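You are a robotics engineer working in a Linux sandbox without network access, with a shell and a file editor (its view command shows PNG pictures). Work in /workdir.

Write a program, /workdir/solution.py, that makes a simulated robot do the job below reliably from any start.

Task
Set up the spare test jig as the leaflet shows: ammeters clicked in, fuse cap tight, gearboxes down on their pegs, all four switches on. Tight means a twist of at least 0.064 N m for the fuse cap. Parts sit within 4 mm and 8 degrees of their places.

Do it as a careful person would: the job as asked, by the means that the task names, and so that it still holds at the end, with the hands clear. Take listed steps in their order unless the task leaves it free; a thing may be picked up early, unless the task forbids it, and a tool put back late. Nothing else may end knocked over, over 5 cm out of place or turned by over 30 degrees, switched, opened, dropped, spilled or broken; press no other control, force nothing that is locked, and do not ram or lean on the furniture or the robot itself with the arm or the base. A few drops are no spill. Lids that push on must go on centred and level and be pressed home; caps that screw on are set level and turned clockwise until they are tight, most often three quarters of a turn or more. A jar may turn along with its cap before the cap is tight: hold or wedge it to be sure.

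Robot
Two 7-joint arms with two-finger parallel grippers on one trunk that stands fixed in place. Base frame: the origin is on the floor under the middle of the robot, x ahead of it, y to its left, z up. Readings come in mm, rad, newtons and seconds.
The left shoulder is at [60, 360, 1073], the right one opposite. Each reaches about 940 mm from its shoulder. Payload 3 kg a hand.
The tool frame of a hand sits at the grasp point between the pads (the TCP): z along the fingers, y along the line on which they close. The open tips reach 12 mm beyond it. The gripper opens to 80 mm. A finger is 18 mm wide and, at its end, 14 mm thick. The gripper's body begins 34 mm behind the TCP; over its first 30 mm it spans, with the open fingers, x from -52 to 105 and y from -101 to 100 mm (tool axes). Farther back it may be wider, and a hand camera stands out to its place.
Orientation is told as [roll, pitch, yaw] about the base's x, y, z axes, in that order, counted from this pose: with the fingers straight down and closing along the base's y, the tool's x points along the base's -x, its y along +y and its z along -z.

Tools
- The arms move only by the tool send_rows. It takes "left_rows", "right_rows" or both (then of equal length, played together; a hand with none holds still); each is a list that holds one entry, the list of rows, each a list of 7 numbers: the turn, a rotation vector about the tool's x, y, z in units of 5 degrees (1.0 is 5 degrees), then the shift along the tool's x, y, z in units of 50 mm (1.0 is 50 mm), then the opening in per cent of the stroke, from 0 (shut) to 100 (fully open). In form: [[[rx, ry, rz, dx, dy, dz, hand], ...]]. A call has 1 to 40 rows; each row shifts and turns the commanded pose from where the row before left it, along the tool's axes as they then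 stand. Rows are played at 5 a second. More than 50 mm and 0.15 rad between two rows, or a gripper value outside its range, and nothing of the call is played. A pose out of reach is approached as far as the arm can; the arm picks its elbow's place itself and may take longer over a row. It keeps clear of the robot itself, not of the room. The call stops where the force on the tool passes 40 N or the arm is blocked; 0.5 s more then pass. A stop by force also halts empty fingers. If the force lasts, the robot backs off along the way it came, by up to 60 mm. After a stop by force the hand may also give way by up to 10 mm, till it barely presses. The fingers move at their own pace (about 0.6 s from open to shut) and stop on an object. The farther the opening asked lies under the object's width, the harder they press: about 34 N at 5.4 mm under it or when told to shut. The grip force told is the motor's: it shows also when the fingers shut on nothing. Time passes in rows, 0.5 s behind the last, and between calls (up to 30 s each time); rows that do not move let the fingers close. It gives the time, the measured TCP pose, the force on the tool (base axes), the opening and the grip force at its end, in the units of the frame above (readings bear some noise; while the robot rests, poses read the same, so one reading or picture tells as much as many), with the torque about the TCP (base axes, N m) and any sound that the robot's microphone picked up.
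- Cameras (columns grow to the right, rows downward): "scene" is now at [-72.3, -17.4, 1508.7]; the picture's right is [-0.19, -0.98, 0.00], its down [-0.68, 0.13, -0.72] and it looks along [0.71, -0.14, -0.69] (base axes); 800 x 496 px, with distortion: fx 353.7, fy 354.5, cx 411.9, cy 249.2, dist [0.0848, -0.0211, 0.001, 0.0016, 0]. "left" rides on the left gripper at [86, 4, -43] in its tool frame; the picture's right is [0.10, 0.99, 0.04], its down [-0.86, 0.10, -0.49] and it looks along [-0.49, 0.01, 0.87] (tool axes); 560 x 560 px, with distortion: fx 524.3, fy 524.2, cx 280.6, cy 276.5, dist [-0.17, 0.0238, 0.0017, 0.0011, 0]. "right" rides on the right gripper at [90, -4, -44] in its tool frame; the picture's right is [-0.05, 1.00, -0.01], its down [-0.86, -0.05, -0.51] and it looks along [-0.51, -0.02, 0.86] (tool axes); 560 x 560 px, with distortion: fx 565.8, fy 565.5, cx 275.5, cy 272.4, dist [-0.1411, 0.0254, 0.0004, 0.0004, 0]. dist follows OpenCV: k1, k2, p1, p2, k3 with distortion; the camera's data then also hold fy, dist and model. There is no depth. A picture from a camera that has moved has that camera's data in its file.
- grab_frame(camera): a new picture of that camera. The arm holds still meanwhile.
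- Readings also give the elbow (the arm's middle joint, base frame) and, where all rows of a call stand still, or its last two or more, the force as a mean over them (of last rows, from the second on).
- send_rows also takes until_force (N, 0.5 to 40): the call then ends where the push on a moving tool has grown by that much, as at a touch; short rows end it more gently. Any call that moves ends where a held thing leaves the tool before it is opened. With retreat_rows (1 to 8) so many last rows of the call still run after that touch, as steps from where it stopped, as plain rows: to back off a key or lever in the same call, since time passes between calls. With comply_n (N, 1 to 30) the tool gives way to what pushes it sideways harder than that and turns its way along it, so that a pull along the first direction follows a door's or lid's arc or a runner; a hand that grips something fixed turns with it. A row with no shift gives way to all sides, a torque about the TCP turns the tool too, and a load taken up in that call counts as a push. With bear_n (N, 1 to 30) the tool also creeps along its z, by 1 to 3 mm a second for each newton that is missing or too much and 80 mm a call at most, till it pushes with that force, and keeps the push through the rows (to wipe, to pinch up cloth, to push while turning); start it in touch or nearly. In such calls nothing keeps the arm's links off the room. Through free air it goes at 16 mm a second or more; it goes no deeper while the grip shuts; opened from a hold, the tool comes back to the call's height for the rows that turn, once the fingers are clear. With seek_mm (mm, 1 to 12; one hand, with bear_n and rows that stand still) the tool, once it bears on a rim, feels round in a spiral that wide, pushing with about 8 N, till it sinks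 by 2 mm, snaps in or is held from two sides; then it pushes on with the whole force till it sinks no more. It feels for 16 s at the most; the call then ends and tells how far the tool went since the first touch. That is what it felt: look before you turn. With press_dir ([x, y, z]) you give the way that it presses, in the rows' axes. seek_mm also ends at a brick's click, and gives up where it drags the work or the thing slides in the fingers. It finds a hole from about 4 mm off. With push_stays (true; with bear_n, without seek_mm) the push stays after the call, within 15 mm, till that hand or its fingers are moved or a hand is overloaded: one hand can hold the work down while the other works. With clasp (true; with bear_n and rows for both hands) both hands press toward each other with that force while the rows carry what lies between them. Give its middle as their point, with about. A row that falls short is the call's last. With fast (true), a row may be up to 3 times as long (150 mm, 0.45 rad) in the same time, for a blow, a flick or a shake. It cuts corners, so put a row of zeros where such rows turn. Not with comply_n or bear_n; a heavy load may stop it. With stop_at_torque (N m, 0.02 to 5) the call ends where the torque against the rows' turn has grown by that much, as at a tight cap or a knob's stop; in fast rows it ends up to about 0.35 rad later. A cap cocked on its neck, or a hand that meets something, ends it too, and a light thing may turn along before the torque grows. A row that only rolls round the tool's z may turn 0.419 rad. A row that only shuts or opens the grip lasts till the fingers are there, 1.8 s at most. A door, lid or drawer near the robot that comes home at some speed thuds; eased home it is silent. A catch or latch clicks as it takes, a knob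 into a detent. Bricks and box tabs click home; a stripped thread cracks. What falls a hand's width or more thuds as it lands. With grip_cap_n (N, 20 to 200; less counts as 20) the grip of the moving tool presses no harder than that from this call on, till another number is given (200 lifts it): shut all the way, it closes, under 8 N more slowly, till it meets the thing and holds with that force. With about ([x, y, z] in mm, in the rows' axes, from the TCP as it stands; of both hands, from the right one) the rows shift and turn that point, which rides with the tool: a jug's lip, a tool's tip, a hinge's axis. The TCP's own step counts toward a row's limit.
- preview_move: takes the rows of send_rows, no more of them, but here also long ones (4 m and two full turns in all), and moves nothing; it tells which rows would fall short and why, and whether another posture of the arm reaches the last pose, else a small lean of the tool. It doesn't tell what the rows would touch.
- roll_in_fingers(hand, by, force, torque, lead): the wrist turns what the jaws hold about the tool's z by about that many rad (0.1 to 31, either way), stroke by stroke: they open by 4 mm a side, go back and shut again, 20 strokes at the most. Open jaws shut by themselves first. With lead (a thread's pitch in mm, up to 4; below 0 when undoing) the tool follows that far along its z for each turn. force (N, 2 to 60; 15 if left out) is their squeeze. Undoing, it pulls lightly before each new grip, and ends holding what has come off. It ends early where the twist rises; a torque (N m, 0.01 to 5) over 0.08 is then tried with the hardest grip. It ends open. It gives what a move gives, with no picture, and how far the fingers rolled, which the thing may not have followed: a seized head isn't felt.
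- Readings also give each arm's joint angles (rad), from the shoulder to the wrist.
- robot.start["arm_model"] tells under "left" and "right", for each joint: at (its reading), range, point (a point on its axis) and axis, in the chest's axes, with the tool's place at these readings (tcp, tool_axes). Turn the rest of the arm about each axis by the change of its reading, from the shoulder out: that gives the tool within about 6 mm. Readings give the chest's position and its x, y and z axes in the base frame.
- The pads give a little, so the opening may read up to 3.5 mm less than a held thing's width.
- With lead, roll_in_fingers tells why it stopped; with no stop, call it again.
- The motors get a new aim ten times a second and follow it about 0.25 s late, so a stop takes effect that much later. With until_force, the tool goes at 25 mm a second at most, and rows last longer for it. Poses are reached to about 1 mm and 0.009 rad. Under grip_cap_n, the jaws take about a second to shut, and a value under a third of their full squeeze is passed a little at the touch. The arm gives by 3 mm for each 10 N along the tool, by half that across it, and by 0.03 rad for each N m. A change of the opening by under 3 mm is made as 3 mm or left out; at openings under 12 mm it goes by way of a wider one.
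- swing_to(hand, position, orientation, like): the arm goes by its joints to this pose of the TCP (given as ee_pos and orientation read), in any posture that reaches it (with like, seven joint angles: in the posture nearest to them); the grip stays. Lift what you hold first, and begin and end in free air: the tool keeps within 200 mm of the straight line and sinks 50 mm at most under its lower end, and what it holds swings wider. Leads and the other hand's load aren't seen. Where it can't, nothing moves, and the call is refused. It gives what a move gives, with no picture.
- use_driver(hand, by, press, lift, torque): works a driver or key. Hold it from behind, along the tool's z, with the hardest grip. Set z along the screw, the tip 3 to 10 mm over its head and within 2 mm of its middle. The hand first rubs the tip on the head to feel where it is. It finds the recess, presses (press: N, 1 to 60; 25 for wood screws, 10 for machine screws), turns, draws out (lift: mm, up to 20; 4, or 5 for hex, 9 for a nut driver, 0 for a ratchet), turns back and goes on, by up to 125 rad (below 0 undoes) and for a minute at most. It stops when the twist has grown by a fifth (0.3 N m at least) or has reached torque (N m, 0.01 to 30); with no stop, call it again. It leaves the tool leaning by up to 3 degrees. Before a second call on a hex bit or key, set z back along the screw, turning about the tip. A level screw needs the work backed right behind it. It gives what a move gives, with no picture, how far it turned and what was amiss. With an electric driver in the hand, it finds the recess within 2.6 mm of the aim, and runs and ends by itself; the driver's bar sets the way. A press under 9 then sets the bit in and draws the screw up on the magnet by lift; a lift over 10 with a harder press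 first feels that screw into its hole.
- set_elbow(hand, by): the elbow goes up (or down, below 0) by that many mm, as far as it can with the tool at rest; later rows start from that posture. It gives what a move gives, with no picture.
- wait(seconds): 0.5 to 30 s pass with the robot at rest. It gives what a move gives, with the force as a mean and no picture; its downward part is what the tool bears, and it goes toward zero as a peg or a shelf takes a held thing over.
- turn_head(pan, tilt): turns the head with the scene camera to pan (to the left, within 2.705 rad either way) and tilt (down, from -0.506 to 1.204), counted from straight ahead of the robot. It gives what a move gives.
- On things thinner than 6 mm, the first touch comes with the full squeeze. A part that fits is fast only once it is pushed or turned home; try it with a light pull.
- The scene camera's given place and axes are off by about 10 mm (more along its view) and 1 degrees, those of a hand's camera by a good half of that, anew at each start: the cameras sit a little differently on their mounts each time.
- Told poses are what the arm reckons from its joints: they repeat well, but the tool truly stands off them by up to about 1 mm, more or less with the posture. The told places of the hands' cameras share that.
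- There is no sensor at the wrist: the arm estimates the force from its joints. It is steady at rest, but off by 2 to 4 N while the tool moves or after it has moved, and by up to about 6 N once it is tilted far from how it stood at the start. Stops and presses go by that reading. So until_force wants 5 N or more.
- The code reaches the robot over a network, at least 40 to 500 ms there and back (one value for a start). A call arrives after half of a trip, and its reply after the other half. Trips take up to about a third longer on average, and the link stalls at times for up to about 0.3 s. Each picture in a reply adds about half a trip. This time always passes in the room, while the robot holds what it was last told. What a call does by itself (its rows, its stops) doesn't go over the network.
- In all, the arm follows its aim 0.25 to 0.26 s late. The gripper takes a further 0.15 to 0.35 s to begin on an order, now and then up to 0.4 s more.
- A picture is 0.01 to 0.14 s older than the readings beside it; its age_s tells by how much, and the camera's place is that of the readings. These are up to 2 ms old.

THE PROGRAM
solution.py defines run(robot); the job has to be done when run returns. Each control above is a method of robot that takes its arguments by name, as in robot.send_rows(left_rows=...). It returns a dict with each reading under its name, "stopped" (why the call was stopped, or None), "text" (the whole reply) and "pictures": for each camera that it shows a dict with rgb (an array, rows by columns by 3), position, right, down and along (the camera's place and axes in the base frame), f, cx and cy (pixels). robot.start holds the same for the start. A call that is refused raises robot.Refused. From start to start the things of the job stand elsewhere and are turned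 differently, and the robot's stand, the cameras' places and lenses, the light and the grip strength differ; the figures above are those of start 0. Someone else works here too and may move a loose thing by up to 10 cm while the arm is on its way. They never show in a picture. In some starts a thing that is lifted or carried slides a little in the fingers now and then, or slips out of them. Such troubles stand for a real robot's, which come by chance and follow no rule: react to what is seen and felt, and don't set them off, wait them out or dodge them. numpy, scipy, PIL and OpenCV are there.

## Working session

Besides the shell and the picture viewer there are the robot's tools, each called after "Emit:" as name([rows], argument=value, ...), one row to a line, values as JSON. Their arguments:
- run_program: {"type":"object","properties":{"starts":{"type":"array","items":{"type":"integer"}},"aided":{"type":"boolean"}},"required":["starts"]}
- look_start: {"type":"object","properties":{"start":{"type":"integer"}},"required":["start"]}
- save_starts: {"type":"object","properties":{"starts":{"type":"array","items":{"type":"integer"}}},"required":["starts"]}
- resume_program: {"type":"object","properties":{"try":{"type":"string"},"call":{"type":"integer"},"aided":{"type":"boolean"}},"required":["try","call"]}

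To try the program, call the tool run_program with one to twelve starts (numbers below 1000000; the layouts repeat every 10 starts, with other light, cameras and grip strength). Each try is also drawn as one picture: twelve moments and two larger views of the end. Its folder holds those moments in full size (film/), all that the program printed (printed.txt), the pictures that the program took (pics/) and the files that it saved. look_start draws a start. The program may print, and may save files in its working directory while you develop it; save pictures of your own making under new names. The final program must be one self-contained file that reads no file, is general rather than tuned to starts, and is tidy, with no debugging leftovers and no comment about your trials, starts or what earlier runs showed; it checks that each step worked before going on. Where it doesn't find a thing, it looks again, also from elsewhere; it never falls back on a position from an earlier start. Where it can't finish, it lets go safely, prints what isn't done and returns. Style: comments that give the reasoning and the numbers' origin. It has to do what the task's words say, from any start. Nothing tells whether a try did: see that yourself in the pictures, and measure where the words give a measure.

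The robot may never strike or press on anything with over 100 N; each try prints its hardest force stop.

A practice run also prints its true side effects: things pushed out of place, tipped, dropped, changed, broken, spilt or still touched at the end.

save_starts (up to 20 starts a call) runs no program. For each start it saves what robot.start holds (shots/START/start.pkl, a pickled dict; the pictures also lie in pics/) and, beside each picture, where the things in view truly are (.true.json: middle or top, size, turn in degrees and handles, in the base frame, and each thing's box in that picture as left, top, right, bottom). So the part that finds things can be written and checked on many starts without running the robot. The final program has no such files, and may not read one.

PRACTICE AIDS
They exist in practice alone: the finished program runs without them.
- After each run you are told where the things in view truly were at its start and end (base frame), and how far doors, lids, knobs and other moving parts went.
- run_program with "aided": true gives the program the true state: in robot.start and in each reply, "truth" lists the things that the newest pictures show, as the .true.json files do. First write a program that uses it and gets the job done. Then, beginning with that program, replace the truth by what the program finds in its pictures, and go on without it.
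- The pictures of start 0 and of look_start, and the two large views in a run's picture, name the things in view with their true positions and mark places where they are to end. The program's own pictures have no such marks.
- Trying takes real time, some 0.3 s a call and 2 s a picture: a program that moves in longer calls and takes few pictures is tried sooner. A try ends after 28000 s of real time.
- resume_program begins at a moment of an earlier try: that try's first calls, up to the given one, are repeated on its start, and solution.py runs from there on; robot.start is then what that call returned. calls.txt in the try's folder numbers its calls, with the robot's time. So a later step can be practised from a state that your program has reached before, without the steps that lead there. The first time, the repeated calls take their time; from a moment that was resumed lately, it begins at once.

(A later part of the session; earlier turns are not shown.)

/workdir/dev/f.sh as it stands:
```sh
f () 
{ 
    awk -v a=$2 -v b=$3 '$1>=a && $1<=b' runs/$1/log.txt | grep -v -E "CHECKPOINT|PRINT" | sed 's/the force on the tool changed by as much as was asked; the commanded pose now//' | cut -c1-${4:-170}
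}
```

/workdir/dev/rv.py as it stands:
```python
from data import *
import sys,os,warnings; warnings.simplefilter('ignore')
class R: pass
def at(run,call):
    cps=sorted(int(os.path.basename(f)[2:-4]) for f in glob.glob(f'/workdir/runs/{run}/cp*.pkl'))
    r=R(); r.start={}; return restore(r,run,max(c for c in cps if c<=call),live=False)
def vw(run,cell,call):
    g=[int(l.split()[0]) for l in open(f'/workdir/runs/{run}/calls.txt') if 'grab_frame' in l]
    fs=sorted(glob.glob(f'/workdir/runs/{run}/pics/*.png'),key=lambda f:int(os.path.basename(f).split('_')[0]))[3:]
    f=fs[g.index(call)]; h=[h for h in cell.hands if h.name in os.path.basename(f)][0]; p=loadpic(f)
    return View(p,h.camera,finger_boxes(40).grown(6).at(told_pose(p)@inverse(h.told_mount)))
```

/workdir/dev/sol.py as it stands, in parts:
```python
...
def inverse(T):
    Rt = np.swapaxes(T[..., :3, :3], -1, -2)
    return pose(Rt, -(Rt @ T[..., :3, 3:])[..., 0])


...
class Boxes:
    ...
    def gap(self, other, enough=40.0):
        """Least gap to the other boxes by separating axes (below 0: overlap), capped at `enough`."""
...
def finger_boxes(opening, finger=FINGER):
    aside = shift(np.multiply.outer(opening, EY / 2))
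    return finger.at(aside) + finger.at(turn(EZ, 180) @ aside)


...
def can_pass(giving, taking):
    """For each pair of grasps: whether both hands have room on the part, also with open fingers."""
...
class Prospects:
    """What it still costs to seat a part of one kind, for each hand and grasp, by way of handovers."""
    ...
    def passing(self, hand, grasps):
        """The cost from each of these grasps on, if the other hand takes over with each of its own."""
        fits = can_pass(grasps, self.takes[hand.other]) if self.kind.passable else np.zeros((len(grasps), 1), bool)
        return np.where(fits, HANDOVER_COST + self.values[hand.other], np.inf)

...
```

```bash
cd /workdir && cp dev/final_039.py solution.py && grep -E "PICK|PUT DOWN|HANDOVER|options|SEAT |SETBACK|meeting|SHOVE" runs/040_start165/log.txt | cut -c1-200
```

```text
49 107s PICK gearbox [-200. 261. 36.] right 12.8 10.4 [[-1. -0. 0. ] [ 0. -0.34 -0.94] [ 0. 25.16 56.84]] 26.1 36.1
56 128s PUT DOWN [501.48 20.05 0. ] [ 0. -0. 1.] 11.8 [47.65 47.65 47.65]
74 167s PICK ammeter [455. 170. 21.] right 10.3 3.3 [[ 0. 0. 1. ] [ -0.34 0.94 0. ] [-21.43 -5.59 27.12]] 54.2 64.2
81 183s options [inf inf inf inf] 10.0
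81 183s   meeting [-164.11 76.71 235.37] 13.5
81 183s HANDOVER to left [[ 1. 0. 0. ] [ 0. -1. 0. ] [ 0. -0.47 10.25]] 59.6
93 212s SETBACK the fingers didn't get the ammeter properly
93 212s options [inf inf inf inf] 10.0
93 212s   meeting [-153.43 91.77 241.28] 10.8
93 212s HANDOVER to left [[ 1. 0. 0. ] [ 0. -1. 0. ] [ 0. -0.47 10.25]] 59.6
104 233s SETBACK the fingers didn't get the ammeter properly
104 233s options [inf inf inf inf] 10.0
104 233s   meeting [-142.6 82.33 213.57] 10.8
104 233s HANDOVER to left [[ 1. 0. 0. ] [ 0. -0.98 0.17] [ 0. -0.47 10.25]] 59.6
116 263s SETBACK the fingers didn't get the ammeter properly
116 263s options [inf inf inf inf] 10.6
116 263s   meeting [-182.16 95.51 215.72] 10.0
116 263s HANDOVER to left [[ 1. 0. 0. ] [ 0. -0.87 0.5 ] [ 0. 4.66 42.86]] 59.6
130 292s options [inf inf inf inf] 6.2
130 292s   meeting [-186.42 78.43 187.17] 9.7
130 292s HANDOVER to right [[ 0. -1. 0. ] [ 0. 0. -1. ] [ 0. -0.56 48.45]] 26.1
146 324s options [5.92 3.11 2.45 2.2 ] 10.0
146 324s SEAT ammeter 3 right [-0. -0. -1.]
172 364s PICK ammeter [305. 317. 16.] right 12.3 4.7 [[-1. -0. 0. ] [ 0. -0.87 -0.5 ] [ 0. 11.18 31.68]] 59.6 69.6
179 379s options [inf inf inf] 10.7
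179 379s   meeting [-128.04 84.1 179.64] 10.0
179 379s HANDOVER to left [[ 0. 1. 0. ] [ 0.64 0. 0.77] [ 0. -0.56 10.25]] 26.1
193 407s options [inf inf inf] 6.4
193 407s   meeting [-179.85 87.41 209.38] 9.2
193 407s HANDOVER to right [[ 0. -1. 0. ] [ 0. 0. -1. ] [ 0. -0.56 48.45]] 26.1
204 425s options [5.83 3.11 2.46] 10.5
204 425s SEAT ammeter 2 right [ 0. -0. -1.]
225 457s PICK ammeter [466. 282. 16.] right 14.5 6.7 [[ 0. 0. 1. ] [-0. -1. 0. ] [21.43 4.66 27.12]] 54.2 64.2
233 472s options [inf inf] 11.1
233 472s   meeting [-145.1 66.53 190.09] 13.2
233 472s HANDOVER to left [[-1. 0. -0. ] [ 0. 0.87 0.5 ] [ 0. -0.47 10.25]] 59.6
245 501s options [inf inf] 7.1
245 501s   meeting [-177.38 77. 184.6 ] 8.1
245 501s HANDOVER to right [[ 0. -1. 0. ] [ 0. 0. -1. ] [ 0. -0.56 48.45]] 26.1
259 526s options [5.89 3.16] 11.1
259 526s SEAT ammeter 1 right [-0. 0. -1.]
284 564s PICK ammeter [402. 322. 16.] right 14.9 6.3 [[ 0. 0. 1. ] [-0.34 -0.94 0. ] [18.64 14.44 27.12]] 54.2 64.2
294 580s options [inf] 12.3
294 580s   meeting [-144.32 81.03 191.63] 11.9
294 580s HANDOVER to left [[-1. 0. -0. ] [ 0. 0.98 0.17] [ 0. -0.47 10.25]] 59.6
306 604s options [inf] 8.3
306 604s   meeting [-173.33 79.94 165.49] 6.8
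306 604s HANDOVER to right [[ 1. 0. 0. ] [ 0. 0.34 -0.94] [ 0. -0.47 42.86]] 59.6
317 625s options [4.15] 12.3
317 625s SEAT ammeter 0 right [ 0.33 -0.08 -0.94]
344 666s PICK fuse cap [395. -1. 10.] right 24.3 8.7 [[-0. 0. -1. ] [-0. -1. 0. ] [ 0. 3.73 -3.54]] 34.5 44.5
351 685s options [inf] inf
351 685s PUT DOWN [326.79 25.04 9.4 ] [0. 1. 0.] 19.1 [19.21 10.21 36.4 ]
367 724s PICK fuse cap [320. 24. 9.] right 8.7 5.9 [[-1. -0. 0. ] [ 0. -0.98 -0.17] [ 0. 6.52 8.39]] 19.3 29.3
375 744s options [5.68] inf
375 744s SEAT fuse cap 0 right [-0.12 0.98 -0.18]
498 970s PICK gearbox [-270. -9. 37.] right 5.0 2.7 [[-1. -0. 0. ] [ 0. -0. -1. ] [ 0. 25.16 50.32]] 26.1 36.1
507 988s options [4.11 3.48 3.29 3.21] 11.8
507 988s SEAT gearbox 3 right [-0.01 0. -1. ]
530 1022s PICK gearbox [-441. 7. 37.] left 6.6 1.850 [[ 1. 0. 0. ] [ 0. 0.17 -0.98] [ 0. 25.16 50.32]] 26.1 36.1
539 1039s options [6.76 inf inf] 15.2
539 1039s SEAT gearbox 0 left [ 0.16 -0.05 -0.99]
562 1076s PICK gearbox [-493. 149. 36.] left 18.3 2.9 [[ 1. 0. 0. ] [ 0. -0.34 -0.94] [ 0. 25.16 50.32]] 26.1 36.1
571 1091s options [inf inf] inf
571 1091s PUT DOWN [-486.12 44.73 0. ] [-0. -0. 1.] 34.3 [48.75 48.75 48.75]
586 1119s PICK gearbox [501. 23. 36.] right 4.2 1.847 [[-1. -0. 0. ] [ 0. -0. -1. ] [ 0. 25.16 50.32]] 26.1 36.1
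593 1134s options [3.61 3.41] 11.9
593 1134s SEAT gearbox 2 right [-0. 0. -1.]
613 1171s PICK gearbox [-489. 46. 36.] left 17.3 1.889 [[ 1. 0. 0. ] [ 0. -0.17 -0.98] [ 0. 25.16 50.32]] 26.1 36.1
620 1184s options [inf] inf
620 1184s PUT DOWN [-489.02 86.88 0. ] [-0. 0. 1.] 35.4 [47.09 47.09 47.09]
636 1212s PICK gearbox [-491. 87. 36.] left 17.6 2.2 [[ 1. 0. 0. ] [ 0. -0.17 -0.98] [ 0. 25.16 50.32]] 26.1 36.1
644 1226s options [inf] inf
644 1226s PUT DOWN [-485.2 74.17 0. ] [-0. 0. 1.] 34.4 [50. 50. 50.]
658 1250s PICK gearbox [-488. 74. 37.] left 17.5 2.1 [[ 1. 0. 0. ] [ 0. -0.17 -0.98] [ 0. 25.16 50.32]] 26.1 36.1
668 1265s options [inf] inf
668 1265s PUT DOWN [-471.18 63.65 0. ] [-0. -0. 1.] 34.1 [34.86 34.86 34.86]
684 1293s PICK gearbox [-474. 64. 37.] left 17.4 1.984 [[ 1. 0. 0. ] [ 0. -0.17 -0.98] [ 0. 25.16 50.32]] 26.1 36.1
692 1306s options [inf] inf
692 1306s PUT DOWN [-476.85 34.25 0. ] [-0. 0. 1.] 34.1 [39.25 39.25 39.25]
706 1330s PICK gearbox [-480. 34. 37.] left 17.2 1.842 [[ 1. 0. 0. ] [ 0. -0.17 -0.98] [ 0. 25.16 50.32]] 26.1 36.1
716 1345s options [inf] inf
716 1345s PUT DOWN [-470.98 69. 0. ] [-0. 0. 1.] 34.0 [37.8 37.8 37.8]
730 1370s PICK gearbox [-474. 70. 37.] left 17.4 2.0 [[ 1. 0. 0. ] [ 0. -0.17 -0.98] [ 0. 25.16 50.32]] 26.1 36.1
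739 1384s options [inf] inf
739 1384s PUT DOWN [-485.74 48.46 0. ] [-0. 0. 1.] 34.1 [50. 50. 50.]
753 1407s PICK gearbox [-488. 48. 37.] left 17.3 1.927 [[ 1. 0. 0. ] [ 0. -0.17 -0.98] [ 0. 25.16 50.32]] 26.1 36.1
760 1420s options [inf] inf
760 1420s PUT DOWN [-484.63 20.8 0. ] [-0. 0. 1.] 35.4 [46.84 46.84 46.84]
774 1445s PICK gearbox [-487. 21. 36.] left 17.2 1.840 [[ 1. 0. 0. ] [ 0. -0. -1. ] [ 0. 25.16 50.32]] 26.1 36.1
777 1448s SETBACK the gearbox isn't where it was
781 1454s PICK gearbox [-486. 76. 37.] left 17.5 2.1 [[ 1. 0. 0. ] [ 0. -0.17 -0.98] [ 0. 25.16 50.32]] 26.1 36.1
791 1469s options [inf] inf
791 1469s PUT DOWN [-498.3 72.04 0. ] [-0. -0. 1.] 25.1 [46.87 46.87 46.87]
805 1498s PICK gearbox [-496. 74. 36.] left 14.7 8.4 [[ 1. 0. 0. ] [ 0. 0.87 -0.5 ] [ -2.52 -38.2 35.41]] 27.4 37.4
814 1515s options [inf] 9.0
814 1515s   meeting [-342.86 60.38 140.49] 8.7
814 1515s HANDOVER to right [[ 1. 0. 0. ] [ 0. -0.34 -0.94] [ 0. 25.16 56.84]] 26.1
827 1539s options [5.01] 12.1
827 1539s SEAT gearbox 1 right [-0.33 0.07 -0.94]
```

```bash
cd /workdir && . dev/f.sh; f 040_start165 74 131 220; sed -n 84,95p runs/040_start165/calls.txt | cut -c1-220; cat src/50_hand.py | sed -n 1,260p
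```

```text
74 167s   review ammeter [456. 170. 21.] 0.927 0.660
74 167s   review ammeter [467. 282. 16.] 0.995 0.915
74 167s   review ammeter [403. 322. 16.] 0.875 1.029
74 167s PICK ammeter [455. 170. 21.] right 10.3 3.3 [[ 0. 0. 1. ] [ -0.34 0.94 0. ] [-21.43 -5.59 27.12]] 54.2 64.2
77 173s   last look 0.862 124.0 0.828
79 177s   reach None [ 0.12 -0.04 -0.54] 0.352 [0.7 0.3 1.5]
80 179s   shut 53.2 54.2 35.2 [0.7 0.2 1.4]
80 179s   lift [0. 0. 0.] [-24.69 0.44 60.13] [-0.17 -0.17 -0.17 -0.17 -0.17 2.3 6. 10. 10. 10. 10. 10. ] -93.3
81 183s options [inf inf inf inf] 10.0
81 183s   meeting [-164.11 76.71 235.37] 13.5
81 183s HANDOVER to left [[ 1. 0. 0. ] [ 0. -1. 0. ] [ 0. -0.47 10.25]] 59.6
87 197s   load 1 0.811 2.5
89 202s   reach None [-0.92 -0.6 0.23] 0.203 [ 6.6 4.2 -0.3]
91 209s   shut 63.6 59.6 34.9 [3.9 1.8 1. ]
93 212s SETBACK the fingers didn't get the ammeter properly
93 212s options [inf inf inf inf] 10.0
93 212s   meeting [-153.43 91.77 241.28] 10.8
93 212s HANDOVER to left [[ 1. 0. 0. ] [ 0. -1. 0. ] [ 0. -0.47 10.25]] 59.6
98 218s   load 1 0.769 0.887
100 223s   reach None [ 0.4 0.13 -0.93] 0.453 [7.8 3.9 0.8]
102 230s   shut 63.6 59.6 35.0 [ 6.6 3.6 -2.5]
104 233s SETBACK the fingers didn't get the ammeter properly
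104 233s options [inf inf inf inf] 10.0
104 233s   meeting [-142.6 82.33 213.57] 10.8
104 233s HANDOVER to left [[ 1. 0. 0. ] [ 0. -0.98 0.17] [ 0. -0.47 10.25]] 59.6
111 249s   load 1 0.817 2.8
113 254s   reach None [0.51 0.1 0.11] 0.141 [7.3 4. 0.7]
114 260s   shut 63.6 59.6 35.7 [10.8 2.8 -0.5]
116 263s SETBACK the fingers didn't get the ammeter properly
116 263s options [inf inf inf inf] 10.6
116 263s   meeting [-182.16 95.51 215.72] 10.0
116 263s HANDOVER to left [[ 1. 0. 0. ] [ 0. -0.87 0.5 ] [ 0. 4.66 42.86]] 59.6
122 275s   load 1 0.763 3.0
124 280s   reach None [0.68 0.26 0.68] 0.402 [ 8.1 3.5 -0.6]
128 288s   shut 61.2 59.6 35.0 [10. 2.1 -3. ]
130 292s options [inf inf inf inf] 6.2
130 292s   meeting [-186.42 78.43 187.17] 9.7
130 292s HANDOVER to right [[ 0. -1. 0. ] [ 0. 0. -1. ] [ 0. -0.56 48.45]] 26.1
131 300s REFUSED swing_to it found no way there; nothing moved
84 193.3 s send_rows
85 197.3 s swing_to
86 197.5 s grab_frame
87 197.8 s grab_frame
88 199.2 s send_rows
89 202.1 s send_rows
90 202.9 s send_rows
91 208.6 s send_rows
92 210.2 s send_rows
93 211.8 s send_rows
94 216.5 s swing_to
95 217.3 s send_rows
# ---------------------------------------------------------------------------
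# Moving: one hand with its arm and camera.
# ---------------------------------------------------------------------------

STAND_OFF = 50.0  # a hand comes and goes straight along its fingers over this length
LOOK_OFF = 85.0  # from this far back its camera sees the whole of what it is about to take


def squeeze(gap, least, easy):
    """A cost for a narrow gap: none where it is easy, 3 at the least that will do, and steeply more under that."""
    return np.where(gap < least, 6 + 3 * (least - gap), 3 * (np.maximum(easy - gap, 0) / (easy - least)) ** 2)


class Hand:
    def __init__(self, cell, name):
        self.cell, self.name = cell, name
        start = cell.robot.start
        self.arm = Kinematics(start["arm_model"][name], start["chest position"])
        self.camera = Camera()
        self.told_mounts = [inverse(self.tool) @ told_pose(start["pictures"][name])]
        self.opening = min(self.width, STROKE)
        self.load = None  # the part in the fingers
        self.load_pose = None  # its pose in tool axes
        self.load_cost = 0.0  # and how poor the hold on it is
        # Beside the head camera's view of the bench and out of the other arm's way.
        self.rest = pose(TOOL_DOWN, self.arm.shoulder + [320, self.arm.side * 200, 50])

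    @property
    def other(self):
        return next(hand for hand in self.cell.hands if hand is not self)

    def reading(self, what):
        return np.array(self.cell.readings[f"{self.name}_{what}"], float)

    @property
    def tool(self):
        return pose(Rotation.from_euler("xyz", self.reading("orientation")).as_matrix() @ TOOL_DOWN,
                    self.reading("ee_pos"))

    @property
    def joints(self):
        return self.reading("joint angles")

    @property
    def width(self):
        return float(self.reading("gripper_width"))

    @property
    def force(self):
        return self.reading("contact_force")

    @property
    def downward(self):
        return (-self.tool[2, :3]).tolist()

    @property
    def grasp(self):
        return Grasps(inverse(self.load_pose)[None], np.array([self.width]), np.array([self.load_cost]))

    @property
    def told_mount(self):
        mean = np.mean(self.told_mounts, 0)
        return frame(mean[:3, 2], mean[:3, 0], mean[:3, 3])

    @property
    def mount(self):
        """The camera's pose in tool axes."""
        return self.told_mount @ self.camera.correction

    @property
    def body(self):
        """The hand without its fingers, in tool axes."""
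        return HAND_BODY + CAMERA_CASE.at(self.mount)

    def boxes(self):
        """The hand as it is now, with its load, in tool axes."""
        boxes = finger_boxes(self.width) + self.body
        return boxes + self.load.kind.boxes.at(self.load_pose) if self.load else boxes

    def room_taken(self):
        return self.boxes().at(self.tool) + self.arm.link_boxes(self.joints)

    def effort(self, paths, openings, obstacles):
        """How awkward it is to work along short paths (n x steps x 4 x 4); inf where it can't be done.

        It adds up the arm's strain and the lack of room, and also gives the posture at the first step.
        The fingers need the 1 mm to which poses are reached; the palm and the links, whose boxes are
        coarser, need 3 and 10.
        """
        cost, postures = np.zeros(len(paths)), np.zeros((len(paths), 7))
        openings, places = np.broadcast_to(openings, cost.shape), paths[..., :3, 3].reshape(-1, 3)
        cost[(self.arm.slack(paths) < 2).any(1)] = np.inf
        if not np.isfinite(cost).any():
            return cost, postures
        by_fingers, by_palm = (obstacles.near(places.mean(0), norm(np.ptp(places, axis=0)) + size)
                               for size in (90, 200))

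        def charge(gap, least, easy):
            return np.where(gap < least, np.inf, squeeze(gap, least, easy))

        for step in range(paths.shape[1]):
            weight = 0.1 if step else 1
            ok = np.isfinite(cost)
            cost[ok] += weight * charge(finger_boxes(openings[ok]).at(paths[ok, step]).gap(by_fingers, 5), 1, 5)
            ok = np.isfinite(cost)
            cost[ok] += weight * charge(self.body.at(paths[ok, step]).gap(by_palm, 15), 3, 15)
            ok = np.isfinite(cost)
            q, strain = self.arm.solve(paths[ok, step], postures[ok] if step else None, 20)
            cost[ok] += weight * (strain + charge(self.arm.link_boxes(q).gap(obstacles), 10, 40))
            if not step:
                postures[ok] = q
        return cost, postures

    # -- rows ---------------------------------------------------------------

    def play(self, rows, **options):
        return self.cell.call("send_rows", **{self.name + "_rows": [rows]}, **options)

    def glide(self, *path, start=None, step=40.0, step_angle=0.12, **options):
        """Move in straight lines through the poses. Gives why it stopped, or None.

        Rows count from the pose last commanded. That is taken to be the measured one, which takes
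        out the arm's errors as it goes; where the hand is held off its aim, `start` tells it.
        """
        rows, T = [], self.tool if start is None else start
        for goal in path:
            spin, way = rotation_vector(inverse(T) @ goal), goal[:3, 3] - T[:3, 3]
            count = int(max(norm(way) / step, norm(spin) / step_angle)) + 1
            for k in range(count):
                R = T[:3, :3] @ rotation(spin * k / count)
                rows.append(np.r_[np.degrees(spin) / count / 5, way @ R / count / 50,
                                  100 * self.opening / STROKE].tolist())
            T = goal
        for first in range(0, len(rows), 40):  # the most rows that a call takes
            stopped = self.play(rows[first:first + 40], **options)["stopped"]
            if stopped:
                return stopped
        return None

    def hold_still(self, rows=1, **options):
        return self.play([[0, 0, 0, 0, 0, 0, 100 * self.opening / STROKE]] * rows, **options)

    def grip(self, opening, **options):
        self.opening = float(np.clip(opening, 0, STROKE))
        self.hold_still(**options)

    def settle_at(self, T, tolerance=0.35):
        """Friction leaves the TCP, or the load's foot, up to 1 mm off; small further shifts take that out."""
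        point = self.load_pose[:3, 3] if self.load else np.zeros(3)
        for share in (1, 0.7, 0.5):
            miss = apply(T, point) - apply(self.tool, point)
            if norm(miss) < tolerance:
                break
            self.glide(shift(share * miss) @ self.tool)

    # -- taking and letting go ----------------------------------------------

    def reach_in(self, T):
        """Bring the fingers to a pose along their length; if they run into something they come out again."""
        entry = self.tool
        stopped = (self.glide(T @ shift(-STAND_OFF * EZ), step=15, step_angle=0.06)
                   or self.glide(T, step=5, until_force=9))  # clear of the force reading's error of up to 6 N
        note("  reach", stopped, (inverse(T) @ self.tool)[:3, 3], apart(T, self.tool)[1], self.force)  #DEV
        if apart(self.tool, T)[0] > 4:
            self.glide(entry, step=10)
            raise Setback("the fingers met something on the way in")
        if not stopped:
            self.settle_at(T, 0.6)

    def take(self, part, grasp, tolerance=9.0):
        """Shut the fingers; they have the part if they stop at about its width."""
        self.grip(0)
        note("  shut", self.width, grasp.widths, self.reading("gripper_force"), self.force)  #DEV
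        if abs(self.width - grasp.widths) > tolerance:
            self.grip(grasp.openings)
            self.glide(self.tool @ shift(-STAND_OFF * EZ), step=12)
            raise Setback(f"the fingers didn't get the {part.kind.name} properly")
        self.load, self.load_cost = part, grasp.costs
        self.load_pose = inverse(self.tool) @ part.T @ grasp.entries @ inverse(grasp.poses)

    def check_load(self):
        if self.load and "left the tool" in str(self.cell.readings.get("stopped")):
            self.hold_still(5)  # the fingers take a second to shut on nothing
        if self.load and self.width < 3:
            part, self.load = self.load, None
            self.cell.parts.remove(part)
            self.cell.lost_track = True
            raise Setback(f"the {part.kind.name} slipped out of the fingers")

    def lift_clear(self):
        """Rise by the way that leaves the most room, drawing in where the arm is stretched.

        From under an overhang the hand first slips aside. A load that won't come free is let go where it lay.
        """
        T, boxes = self.tool, self.boxes()
        obstacles = (self.cell.obstacles() + self.other.room_taken()).near(T[:3, 3], 300)
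        inward = unit((self.arm.shoulder - T[:3, 3]) * [1, 1, 0])
        sideways = np.r_[T[:3, :2].T, -T[:3, :2].T]
        rises = 65 * unit([EZ, EZ - T[:3, 2], -T[:3, 2], EZ + 0.3 * inward, *(EZ + 0.4 * sideways)])
        bearings, slopes, lengths = grid(np.arange(0, 360, 20), (0, 20, 45), (15, 35))
        slips = np.r_[[np.zeros(3)], apply(turn(EZ, bearings) @ turn(EY, -slopes), EX) * lengths[:, None]]
        slips, rises = np.repeat(slips, len(rises), 0), np.tile(rises, (len(slips), 1))
        ways = np.concatenate([np.linspace(0, slips, 5, axis=1),
                               np.linspace(slips + rises / 10, slips + rises, 7, axis=1)], 1)
        paths = shift(ways) @ T
        gaps = boxes.at(paths).gap(obstacles, 10)
        # The boxes are coarse, so only an overlap beyond the one at the start counts as a snag.
        costs = (30 * np.maximum(min(gaps[0, 0], 0) - gaps.min(1) - 1.5, 0) + 100 * slips.any(1) + norm(slips, axis=1)
                 - (gaps + np.minimum(self.arm.slack(paths), 20) / 4)[:, 5:].sum(1))
        for _ in range(4):
            k = costs.argmin()
            note("  lift", slips[k], rises[k], gaps[k], costs[k])  #DEV
            if not self.glide(*paths[k, [4, 5, 6, -1]], step=5, until_force=27):  # a plug holds with up to 25 N
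                return
            self.check_load()
            self.glide(T, step=5, until_force=12)
            costs += 300 * np.maximum(1 - angle_between(ways[:, 5], ways[k, 5]) / 60, 0)
        if self.load:
            self.let_go()
        raise Setback("something held the hand down")

    def let_go(self):
        self.grip(self.width + 10)
        self.load = None
        self.glide(self.tool @ shift(-STAND_OFF * EZ), step=10)

    # -- free air -----------------------------------------------------------

    def room_at(self, q, obstacles):
        """Least gap between the obstacles and this arm with hand and load, for postures q."""
        return (self.boxes().at(self.arm.forward(q)[0]) + self.arm.link_boxes(q)).gap(obstacles)

    def load_places(self, q):
        return apply(self.arm.forward(q)[0] @ self.load_pose, self.load.kind.centre)

    def stations(self, start, goal):
        """Postures to go by: both ends, each raised or drawn back, some high places, and for a load some low ones."""
        ends = np.array([start, goal])
        tools, likes = [], []
        for T, q in zip(self.arm.forward(ends)[0], ends):
            inward = unit((self.arm.shoulder - T[:3, 3]) * [1, 1, 0])
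            moves = [-60 * T[:3, 2], -140 * T[:3, 2], 70 * EZ, 120 * EZ + 60 * inward, 200 * EZ + 150 * inward,
                     100 * EZ + 150 * self.arm.side * EY]
            tools, likes = tools + list(shift(moves) @ T), likes + [q] * len(moves)
        if self.load:
            between, jig = np.linspace(start, goal, 5), self.cell.jig
            places = self.load_places(between)
            for q, place, x in zip(between, places, np.linspace(*apply(inverse(jig.T), places[[0, -1]])[:, 0], 5)):
                moves = [jig.point(x, 100, height) - place for height in (110, 170, 210, 245)]
                tools, likes = tools + list(shift(moves) @ self.arm.forward(q)[0]), likes + [q] * len(moves)
        found, strain = self.arm.solve(np.array(tools), np.array(likes), 0.5)
        rest = self.arm.solve(self.rest)[0][0]
        return np.array([start, goal, *found[np.isfinite(strain)], rest, (2 * rest + start + goal) / 4])

    def route(self, start, goal, obstacles):
        """Postures that lead clear from start to goal by straight swings of the joints, or None.

        Legs are checked only once they lie on the shortest way.
        """
        nodes = self.stations(start, goal)
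```

```bash
cd /workdir && cat src/47_kinds.py; sed -n 30,75p src/40_models.py; ls runs/040_start165 | head -80 | tr '\n' ' '
```

```text
# ---------------------------------------------------------------------------
# The three kinds of part: how each lies, is held and is seated.
# ---------------------------------------------------------------------------

class Grasps:
    """Tool poses in a part's axes, with the part's width there and a cost for a poor hold.

    `entries` are the poses at which the fingers shut; a part that lies askew between them then
    turns flat to the pads, which gives `poses`.
    """

    def __init__(self, poses, widths, costs, openings=None, entries=None):
        self.poses, self.widths, self.costs = poses, widths, costs
        self.openings = np.minimum(widths + 10, STROKE) if openings is None else openings
        self.entries = poses if entries is None else entries

    def __len__(self):
        return len(self.poses)

    def __getitem__(self, index):
        return Grasps(*(field[index] for field in (self.poses, self.widths, self.costs, self.openings, self.entries)))

    def spun(self, spins):
        grasps = self[np.tile(np.arange(len(self)), len(spins))]
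        grasps.poses = grasps.entries = np.repeat(spins, len(self), 0) @ grasps.poses
        return grasps


class Kind:
    """What the subclasses give, in model measures:

    spans: boxes round the part.  level: the height at which it shows best from above.
    rests: its usual ways to lie.  stands: the ways to put it down.
    twin_turns: turns under which it looks much the same.  lookalike: the board's material that hides it best.
    holds: rows of closing axis, width, grasp point and cost; each is taken from all round that axis.
    skews: how far askew (degrees about the tool's x and z) a makeshift grasp may be.
    least_cover: the least area of it that each pad must meet.  push_line: x and y of its pins' middle.
    hover: how high over its seat it clears the jig.
    sure_enough: the rating from which a fit is believed; chance fits to shadows stay under it.
    """

    spins = np.eye(4)[None]  # turns that leave the part as it is
    passable = True  # big enough for two hands at once
    roll = 0  # how far (mm) it may roll when it is let go

    def __init__(self, scale):
        self.scale, self.rng = scale, np.random.default_rng(0)
        self.shape = Shape(self.solids(), scale, 2.5)
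        self.boxes = Boxes.spanning(self.spans, scale)
        corners = np.concatenate([corners for _, corners in self.shape.solids])
        self.hull = corners[ConvexHull(corners).vertices]
        self.centre = (corners.min(0) + corners.max(0)) / 2
        self.size = np.ptp(corners, axis=0).max() / 2
        self.marks = np.stack(grid(*zip(corners.min(0), corners.max(0))), 1)
        self.twins = [turn(axis, degrees, np.multiply(about, scale)) for axis, degrees, about in self.twin_turns]
        self.sketches = Sketches(self.shape, self.centre, self.size)
        self.skin = Shape([("black", block(*span)) for span in self.spans], scale, 50).skin(self.size ** 2 / 130)
        self.grasps = self.all_grasps()

    @cached_property
    def camouflaged(self):
        """The same kind as it looks on the board of its own colour."""
        kind = copy(self)
        kind.shape = Shape(self.solids(), self.scale, 2.5, self.lookalike)
        kind.sketches = Sketches(kind.shape, self.centre, self.size)
        return kind

    def all_grasps(self):
        angles, rolls = grid(np.arange(0, 360, 10), (0, 180))
        poses = [shift(np.multiply(point, self.scale)) @ turn(axis, angles) @ frame(np.roll(axis, 1), np.roll(axis, 2))
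                 @ turn(EZ, rolls) for axis, _, point, _ in self.holds]
        widths, costs = (np.repeat([hold[k] for hold in self.holds], len(angles)) for k in (1, 3))
        grasps = Grasps(np.concatenate(poses), widths * self.scale, costs)
        camera = CAMERA_CASE.at(USUAL_MOUNT).grown(4)
        room = (HAND_BODY + camera).at(grasps.poses).gap(self.boxes) - 2
        for back in (0, 15, 30):
            room = np.minimum(room, finger_boxes(grasps.openings).at(grasps.poses @ shift(-back * EZ)).gap(self.boxes))
        return grasps[room > 1]

    def makeshifts(self, T, tightness):
        """Grasps for a part at T that lies in a tight or far place: askew, with the tips only, barely open.

        They grow out of the neat ones by rounds of random changes, in which the best of each lives on.
        tightness(tool poses, openings) is the cost for a lack of room round the hand.
        """
        neat = self.grasps.spun(self.spins)
        stems = self.rng.choice(np.nonzero((T @ neat.poses)[:, 2, 2] < -0.3)[0], 9000)
        # A change is a slide along the tool's axes, a turn about them, and an opening beyond the width.
        skew_x, skew_z = np.radians(self.skews)
        low, high = np.array([(-6, 6), (-10, 10), (-14, 2),
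                              (-skew_x, skew_x), (-0.1, 0.1), (-skew_z, skew_z), (2, 26)]).T
        changes = self.rng.uniform(low, high, (len(stems), 7))
        changes[:, [1, 3, 5, 6]] *= self.rng.uniform(0.2, 1, (len(stems), 1))

        def cost_of(stems, changes):
            grasps, flaws = self.changed(neat[stems], changes)
            return grasps.costs + 4 * flaws + 3 * (flaws > 0) + tightness(T @ grasps.entries, grasps.openings)

        stems, changes = evolve(self.rng, stems, changes, low, high, cost_of)
        grasps, flaws = self.changed(neat[stems], changes)
        return grasps[flaws == 0]

    def changed(self, neat, changes):
        """Changed grasps, and by how much (about mm) each falls short of being usable on this part."""
        poses = nudged(neat.poses, changes[:, :6] * [1, 0, 1, 0, 1, 0])
        entries = nudged(poses, changes[:, :6] * [0, 1, 0, 1, 0, 1])
        openings = np.minimum(neat.widths + changes[:, 6], STROKE)
        clearance = finger_boxes(openings).at(entries).gap(self.boxes, 5)
        cover = np.minimum(self.cover(poses, entries, neat.widths), self.cover(poses, poses, neat.widths))
        costs = (neat.costs + 1 + 5 * ((changes[:, [3, 5]] / np.radians(self.skews)) ** 2).sum(1)
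                 + 8 * self.least_cover / (cover + 0.2 * self.least_cover) + 4 / np.maximum(clearance, 1))
        flaws = [1.7 - clearance,  # the arm's 1 mm and the pictures' error together
                 1 - finger_boxes(openings, TIP_TRACK).at(entries).gap(self.boxes, 1),
                 4 - 4 * cover / self.least_cover,
                 3 - HAND_BODY.at(entries).gap(self.boxes, 3),
                 -2 - finger_boxes(neat.widths).at(poses).gap(self.boxes, 0)]  # shut pads give by up to 2 mm
        return Grasps(poses, neat.widths, costs, openings, entries), np.maximum(flaws, 0).sum(0)

    def cover(self, poses, entries, widths):
        """The area of the part's faces that the poorer of the two pads meets as the fingers shut."""
        spots = apply(inverse(poses) @ entries, PAD_SPOTS)
        closing = (inverse(poses) @ entries)[:, None, :3, 1]
        areas = []
        for side in (1, -1):
            met = spots + closing * (side * (widths[:, None, None] / 2 - 1.6) - spots[..., 1:2]) / closing[..., 1:2]
            areas.append(self.boxes.contain(apply(poses, met)).mean(1) * PAD_AREA)
        return np.minimum(*areas)

    def ways_down(self, grasps):
        """Ways to put the part on a floor at z = 0: how it then lies, and by grasp the tool's pose and a cost.

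        Where the hand has no room at a proper stand, the part is let go tilted, or just over the floor.
        """
        angles = np.array([0, 15, -15, 30, -30, 50, -50, 75, -75])
        tilts = np.r_[turn(EX, angles), turn(EY, angles)]
        stands = (self.stands[:, None] @ self.spins).reshape(-1, 4, 4)
        released = (tilts[:, None] @ stands).reshape(-1, 4, 4)
        released[:, 2, 3] -= self.lowest(released)
        tools = released[:, None] @ grasps.poses
        drops = np.maximum(2 - np.minimum(finger_boxes(grasps.openings).lowest(tools), USUAL_BODY.lowest(tools) - 6), 0)
        tools[..., 2, 3] += drops
        costs = (np.repeat(np.tile(angles, 2), len(stands))[:, None] ** 2 / 150 + drops + drops ** 2 / 4
                 + np.maximum(angle_between(tools[..., :3, 2], -EZ) - 30, 0) ** 2 / 100)
        return np.tile(released[:len(stands)], (len(tilts), 1, 1)), tools, costs

    def awkwardness(self, grasps):
        """A push into the seat twists the part in the fingers the more, the farther they are off its line."""
        return norm(grasps.poses[:, :2, 3] - np.multiply(self.push_line, self.scale), axis=1) / 6

    def lowest(self, T):
        return (T[..., 2, :3] @ self.hull.T).min(-1) + T[..., 2, 3]

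    def difference(self, A, B):
        """How far (mm) the part's corners lie apart between two poses, on average."""
        return norm(apply(A, self.marks) - apply(B, self.marks), axis=-1).mean(-1)


class Ammeter(Kind):
    name, solids, level, sure_enough = "ammeter", staticmethod(ammeter_solids), 26, 0.57
    spans = [(-32, 32, -14.6, 13.4, 0, 58.2), (-11.5, 11.5, -2, 2, -13.7, 0)]
    rests, stands, lookalike = turn(EX, [90, 90, 90, -90, -90, 0]), turn(EX, [90, -90]), "black"
    twin_turns = [(EY, degrees, (0, 0, 28)) for degrees in (90, 180, 270)]
    holds = ([(EX, 64, (0, y, z), abs(y) / 12) for y in (-14, -6, -0.5, 5, 12) for z in (11, 22, 34, 46)]
             + [(EY, 28, (x, -0.6, z), 0.3 + abs(x) / 30) for x in (-20, 0, 20) for z in (11, 28, 44, 52)]
             + [(EZ, 58.2, (x, y, 29.1), 1) for x in (-23, 23) for y in (-6, 5)]
             + [(EZ, 58.2, (x, y, 29.1), 2) for x in (-20, 0, 20) for y in (-15.5, 15.5)])
    skews, least_cover, push_line, hover = (22, 20), 35, (0, 0), 18

    @staticmethod
    def seats(jig):
        return [jig.at(x, SOCKET_Y, SOCKET_TOP + 0.7) for x in BAYS]

    @staticmethod
    def evidence(view):
        """Black from behind; from the front colourless and full of print."""
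        bright = view.look[..., 0]
        busy = cv2.blur(np.minimum(abs(bright - cv2.blur(bright, (7, 7))), 0.05), (21, 21))
        return np.maximum(darkness(view.look), np.minimum(ramp(busy, 0.008, 0.024), -yellowness(view.look)))


class Cap(Kind):
    name, solids, level, sure_enough = "fuse cap", staticmethod(cap_solids), 14, 0.64
    spans = [(-10.3, 10.3, -2, 2, 0, 14.7), (-2, 2, -10.3, 10.3, 0, 14.7), (-8, 8, -8, 8, 0, 14.6),
             (-5, 5, -5, 5, -7.9, 0), (-2.4, 2.4, -2.4, 2.4, -22.3, -7.9)]
    rests, stands, lookalike = turn(EX, [90, 90, 70, 180]), turn(EX, [90]), "black"
    twin_turns = [(axis, degrees, (0, 0, 7)) for axis in (EX, EY) for degrees in (90, -90)] + [(EX, 180, (0, 0, 7))]
    holds = ([(EX, 20.7, (0, y, z), cost + abs(z - 9) / 6) for y, cost in ((0, 0), (4.5, 0.5), (7, 1.5))
              for z in (-2.5, 3, 9, 15)]
             + [(EZ, 37, (0, y, -3.8), 2) for y in (0, 4)])
    spins = turn(EZ, np.arange(0, 360, 10))
    skews, least_cover, push_line, hover, passable, roll = (25, 30), 17, (0, 0), 26, False, 35

    def __init__(self, scale):
        super().__init__(scale)
        self.marks *= EZ  # it is round: only its axis counts

    @staticmethod
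    def seats(jig):
        return [jig.at(*NECK, NECK_TOP + 4.8)]  # on the thread's start; two turns take it 3 deeper

    @staticmethod
    def evidence(view):
        return darkness(view.look)


class Gearbox(Kind):
    name, solids, level, sure_enough = "gearbox", staticmethod(gearbox_solids), 45, 0.5
    spans = [(-13.1, 13.1, -8.3, 47, 0, 35), (-14, 14, -8.3, 54.2, 35, 66), (-13.6, 13.6, -26, 34, 66, 76),
             (-13.6, 13.6, 34, 50, 66, 73.2), (-17.4, 12, -26, -8.3, 2, 66), (-17.4, 12, -38, -26, 7.2, 71.6),
             (-17.4, 12, -54.4, -38, 15, 63), (12, 22.6, -28.7, -6.5, 50.5, 66.5), (14, 21.8, -6.5, 11.8, 51.5, 69.7)]
    rests, stands, lookalike = turn(EY, [0, 0, 0, 0, 90, -90]), turn(EY, [0, 0, -90]), "wood"
    twin_turns = [(EZ, 180, (0, 0, 0))]
    holds = ([(EX, 28, (0, y, z), cost) for y, z, cost in ((27, 54, 0), (27, 61, 0.3), (38, 48, 0.7), (40, 58, 1))]
             + [(EX, 26.2, (0, y, z), 0.5) for y, z in ((34, 24), (32, 13), (8, 13))]
             + [(EX, 29.4, (-2.7, y, z), 3) for y, z in ((-42, 50), (-41, 38), (-34, 28))]
             + [(EX, 27.2, (0, -17, 79), 3)]
             + [(EZ, 64.4, (x, -37, 39.4), 5) for x in (-8, 8)]
             + [(EZ, 73.2, (x, 47, 36.6), 4) for x in (-8, 8)]
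             + [(EZ, 16, (28, -18.5, 58.5), 5), (EY, 40.5, (28.5, -8.4, 58.5), 6)])
    skews, least_cover, push_line, hover = (38, 40), 60, (0, 16), 40

    @staticmethod
    def seats(jig):
        return [jig.at(x, PEGS_Y[0] + 0.6, 70.2) for x in BAYS]

    @staticmethod
    def evidence(view):
        return yellowness(view.look)


class Part:
    def __init__(self, kind, T):
        self.kind, self.T = kind, T
        self.seat = None  # the number of its seat, once it is in
        self.failed_tools = []  # tool poses at which picking it up didn't work
        self.tries = 0  # how often it has been fetched
        self.handlings = 0  # handovers and tries at a seat since it last lay on the bench

    def grudge(self, tools):
        """A cost for tool poses like those that failed, so that the next try differs."""
        return sum(10 * np.maximum(1 - distance / 30 - angle / 60, 0)
                   for distance, angle in (apart(tools, failed) for failed in self.failed_tools))

    @property
    def middle(self):
        return apply(self.T, self.kind.centre)



def jig_spans():
    """The case, its lugs, the fuse block and neck; per bay plate, post, wires, socket, switch, pegs."""
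    spans = [(-200.3, 200.3, -29, 232, 0, DECK), (-220, 220, 90, 114, 0, 5), (200, 262, -21, 43.4, 0, DECK),
             (NECK[0] - 9, NECK[0] + 9, NECK[1] - 9, NECK[1] + 9, DECK, NECK_TOP)]
    for x in BAYS:
        spans += [(x - 34.6, x + 34.1, 27, 151, DECK, PLATE_TOP), (x + 4, x + 30, 29, 42.5, PLATE_TOP, 128),
                  (x + 14, x + 21, 42, 82, 117, 119), (x - 30, x + 30, 192.6, 216.3, DECK, SOCKET_TOP),
                  (x - 18, x - 6, -9, 9, DECK, 76)]
        spans += [(x - 6, x + 6, y - 6, y + 6, PLATE_TOP, 105) for y in PEGS_Y]
    return spans


def lever_solids():
    """A switch's lever, upright on its pivot."""
    return [("steel", round_bar(2, (0, 0), (4, 1.9), (20, 2.9), (22.3, 1.5), sides=8))]


def ammeter_solids():
    """Case, bezel, dial and pins; the origin lies between the pins' roots."""
    return [("black", block(-29.7, 29.7, -2.5, 13.4, 0.3, 54.5, 1.9)),
            ("bezel", block(-32, 32, -14.6, -1.5, 0, 58.2, 1.4)),
            ("white", block(-30.2, 30.2, -14.7, -14.6, 22.2, 56.3))] + [
        ("brass", round_bar(2, (x, 0), (0.3, 2), (-12.2, 2), (-13.7, 1.1), sides=8)) for x in (-PIN_X, PIN_X)]


def cap_solids():
    """Knob, threaded stem and fuse; the origin is the middle of the knob's underside."""
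    return [("black", round_bar(2, (0, 0), (0, 10.35), (14.7, 10.35))),
            ("black", round_bar(2, (0, 0), (-7.9, 5.4), (0, 5.4))),
            ("steel", round_bar(2, (0, 0), (-22.3, 2.4), (-7.9, 2.4), sides=8))]


def gearbox_solids():
    """Foot, housing, two top blocks, wheel cover, motor cover, motor, gears, crank and screw lugs."""
    housing = [(-8.4, 4.8), (-24.6, 10.7), (-45.3, 15.5), (-53.2, 32.2), (-54.4, 45.3), (-43.5, 58.2),
               (-29.5, 71.6), (-9.9, 74.3), (40.3, 62), (54.2, 57.4), (50.1, 35.7)]
    lugs = [(-50, 35.7), (-43.5, 60.1), (-21.3, 70), (-2.5, 72.1), (45.6, 63.7), (49.5, 39.6), (-35.5, 13.1),
            (-16.6, 7.7)]
    return [("yellow", block(-13.1, 13.1, -8.3, 46.6, 0, 35)), ("yellow", slab(-9.7, 9.7, *housing)),
            ("yellow", block(-13.2, 13.2, 8.3, 23, 66, 78)), ("yellow", block(-8.6, 8.6, 37.5, 44.8, 62, 70.5)),
            ("yellow", round_bar(0, (-23.5, 39.1), (0, 24.7), (-12.7, 24.7), (-15.9, 18.2))),
            ("yellow", block(8, 22.6, -27.9, -18.1, 48.1, 64.5)),
            ("steel", round_bar(1, (17.3, 58.7), (-18.1, 5.4), (-8, 5.4), sides=10)),
            ("orange", round_bar(0, (18.5, 55.6), (-13.2, 15), (-9.7, 15))),
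            ("orange", round_bar(0, (36, 48.7), (9.7, 12.7), (13.1, 12.7))),
calls.txt cp104.pkl cp116.pkl cp130.pkl cp146.pkl cp166.pkl cp179.pkl cp193.pkl cp204.pkl cp220.pkl cp233.pkl cp245.pkl cp259.pkl cp279.pkl cp294.pkl cp306.pkl cp317.pkl cp338.pkl cp351.pkl cp361.pkl cp375.pkl cp45.pkl cp493.pkl cp507.pkl cp525.pkl cp539.pkl cp555.pkl cp56.pkl cp571.pkl cp581.pkl cp593.pkl cp608.pkl cp620.pkl cp631.pkl cp644.pkl cp653.pkl cp668.pkl cp67.pkl cp679.pkl cp692.pkl cp701.pkl cp716.pkl cp725.pkl cp739.pkl cp748.pkl cp760.pkl cp769.pkl cp777.pkl cp791.pkl cp800.pkl cp81.pkl cp814.pkl cp827.pkl cp93.pkl film film.png log.txt pics printed.txt solution.py start.pkl v0045_review.jpg v0049_review.jpg v0052_last.jpg v0064_load.jpg v0074_review.jpg v0077_last.jpg v0087_load.jpg v0098_load.jpg v0111_load.jpg v0122_load.jpg v0138_load.jpg v0153_load.jpg v0160_load.jpg v0166_seat.jpg v0172_review.jpg v0175_last.jpg v0185_load.jpg v0199_load.jpg v0211_load.jpg 
```

```bash
cd /workdir && for d in runs/03[4-8]_*; do [ -f $d/log.txt ] && awk -v d=$d '/HANDOVER/{h=1;n++} / PICK /{h=0} /  shut /{if(h && ($4-$5>1.2 || $5-$4>3)) print d, $0}' $d/log.txt; done | cut -c1-110; cat runs/03[4-8]_*/log.txt | grep -c HANDOVER
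cd dev && cat > t_pass.py <<'EOF'
from rv import *
import time
cell=at('040_start165',81)
for kind in (cell.ammeter,cell.gearbox):
    g=kind.grasps; rng=np.random.default_rng(0)
    a=g[rng.choice(len(g),300,replace=False)]; b=g[rng.choice(len(g),300,replace=False)]
    fits=can_pass(a,b); i,j=np.nonzero(fits)
    between=inverse(a.poses[i])@b.poses[j]
    ss=finger_boxes(b.widths[j]).at(between).gap(finger_boxes(a.widths[i]),6)
    so=finger_boxes(b.openings[j]).at(between).gap(finger_boxes(a.widths[i]),6)
    os_=finger_boxes(b.widths[j]).at(between).gap(finger_boxes(a.openings[i]),6)
    print(kind.name,len(g),fits.sum(),[( (x<0).sum(),(x<1.5).sum(),(x<3).sum()) for x in (ss,so,os_)], ((ss>=3)&((so<3)|(os_<3))).sum())
cell=at('040_start165',81); h=cell.carrier; P=Prospects(cell,cell.ammeter); p=P.passing(h,h.grasp)[0]
for k in np.argsort(p)[:14]:
    t=P.takes[h.other][k]; between=h.load_pose@t.poses
    print(round(p[k],1),t.poses[:3,3].round(),t.poses[:3,2].round(2),finger_boxes(t.widths).at(between).gap(finger_boxes(h.width),9).round(1))
EOF
python t_pass.py
```

```text
200
ammeter 1536 13214 [(np.int64(375), np.int64(1019), np.int64(1808)), (np.int64(9), np.int64(172), np.int64(588)), (np.int64(15), np.int64(130), np.int64(453))] 0
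gearbox 333 26171 [(np.int64(28), np.int64(86), np.int64(108)), (np.int64(8), np.int64(13), np.int64(56)), (np.int64(8), np.int64(15), np.int64(59))] 3
10.4 [ 0.  5. 10.] [ 0.   -0.94  0.34] 0.7
10.6 [ 0.  5. 32.] [ 0.   -0.98  0.17] 9.0
inf [ 0. -6. 43.] [ 0.    0.5  -0.87] -0.7
inf [ 0. -0. 43.] [ 0.    0.5  -0.87] -1.7
inf [  0. -13.  32.] [ 0.    0.5  -0.87] 3.9
inf [ 0.  5. 43.] [ 0.    0.5  -0.87] -1.7
inf [  0. -13.  43.] [ 0.    0.5  -0.87] 0.2
inf [  0. -13.  43.] [ 0.    0.64 -0.77] 0.7
inf [19. 14. 27.] [ 0.34 -0.94  0.  ] 9.0
inf [19. 14. 27.] [ 0.5  -0.87  0.  ] 9.0
inf [19. 14. 27.] [ 0.5  -0.87  0.  ] 9.0
inf [19. 14. 27.] [ 0.64 -0.77  0.  ] 9.0
inf [19. 14. 27.] [ 0.64 -0.77  0.  ] 9.0
inf [19. 14. 27.] [ 0.77 -0.64  0.  ] 9.0
```

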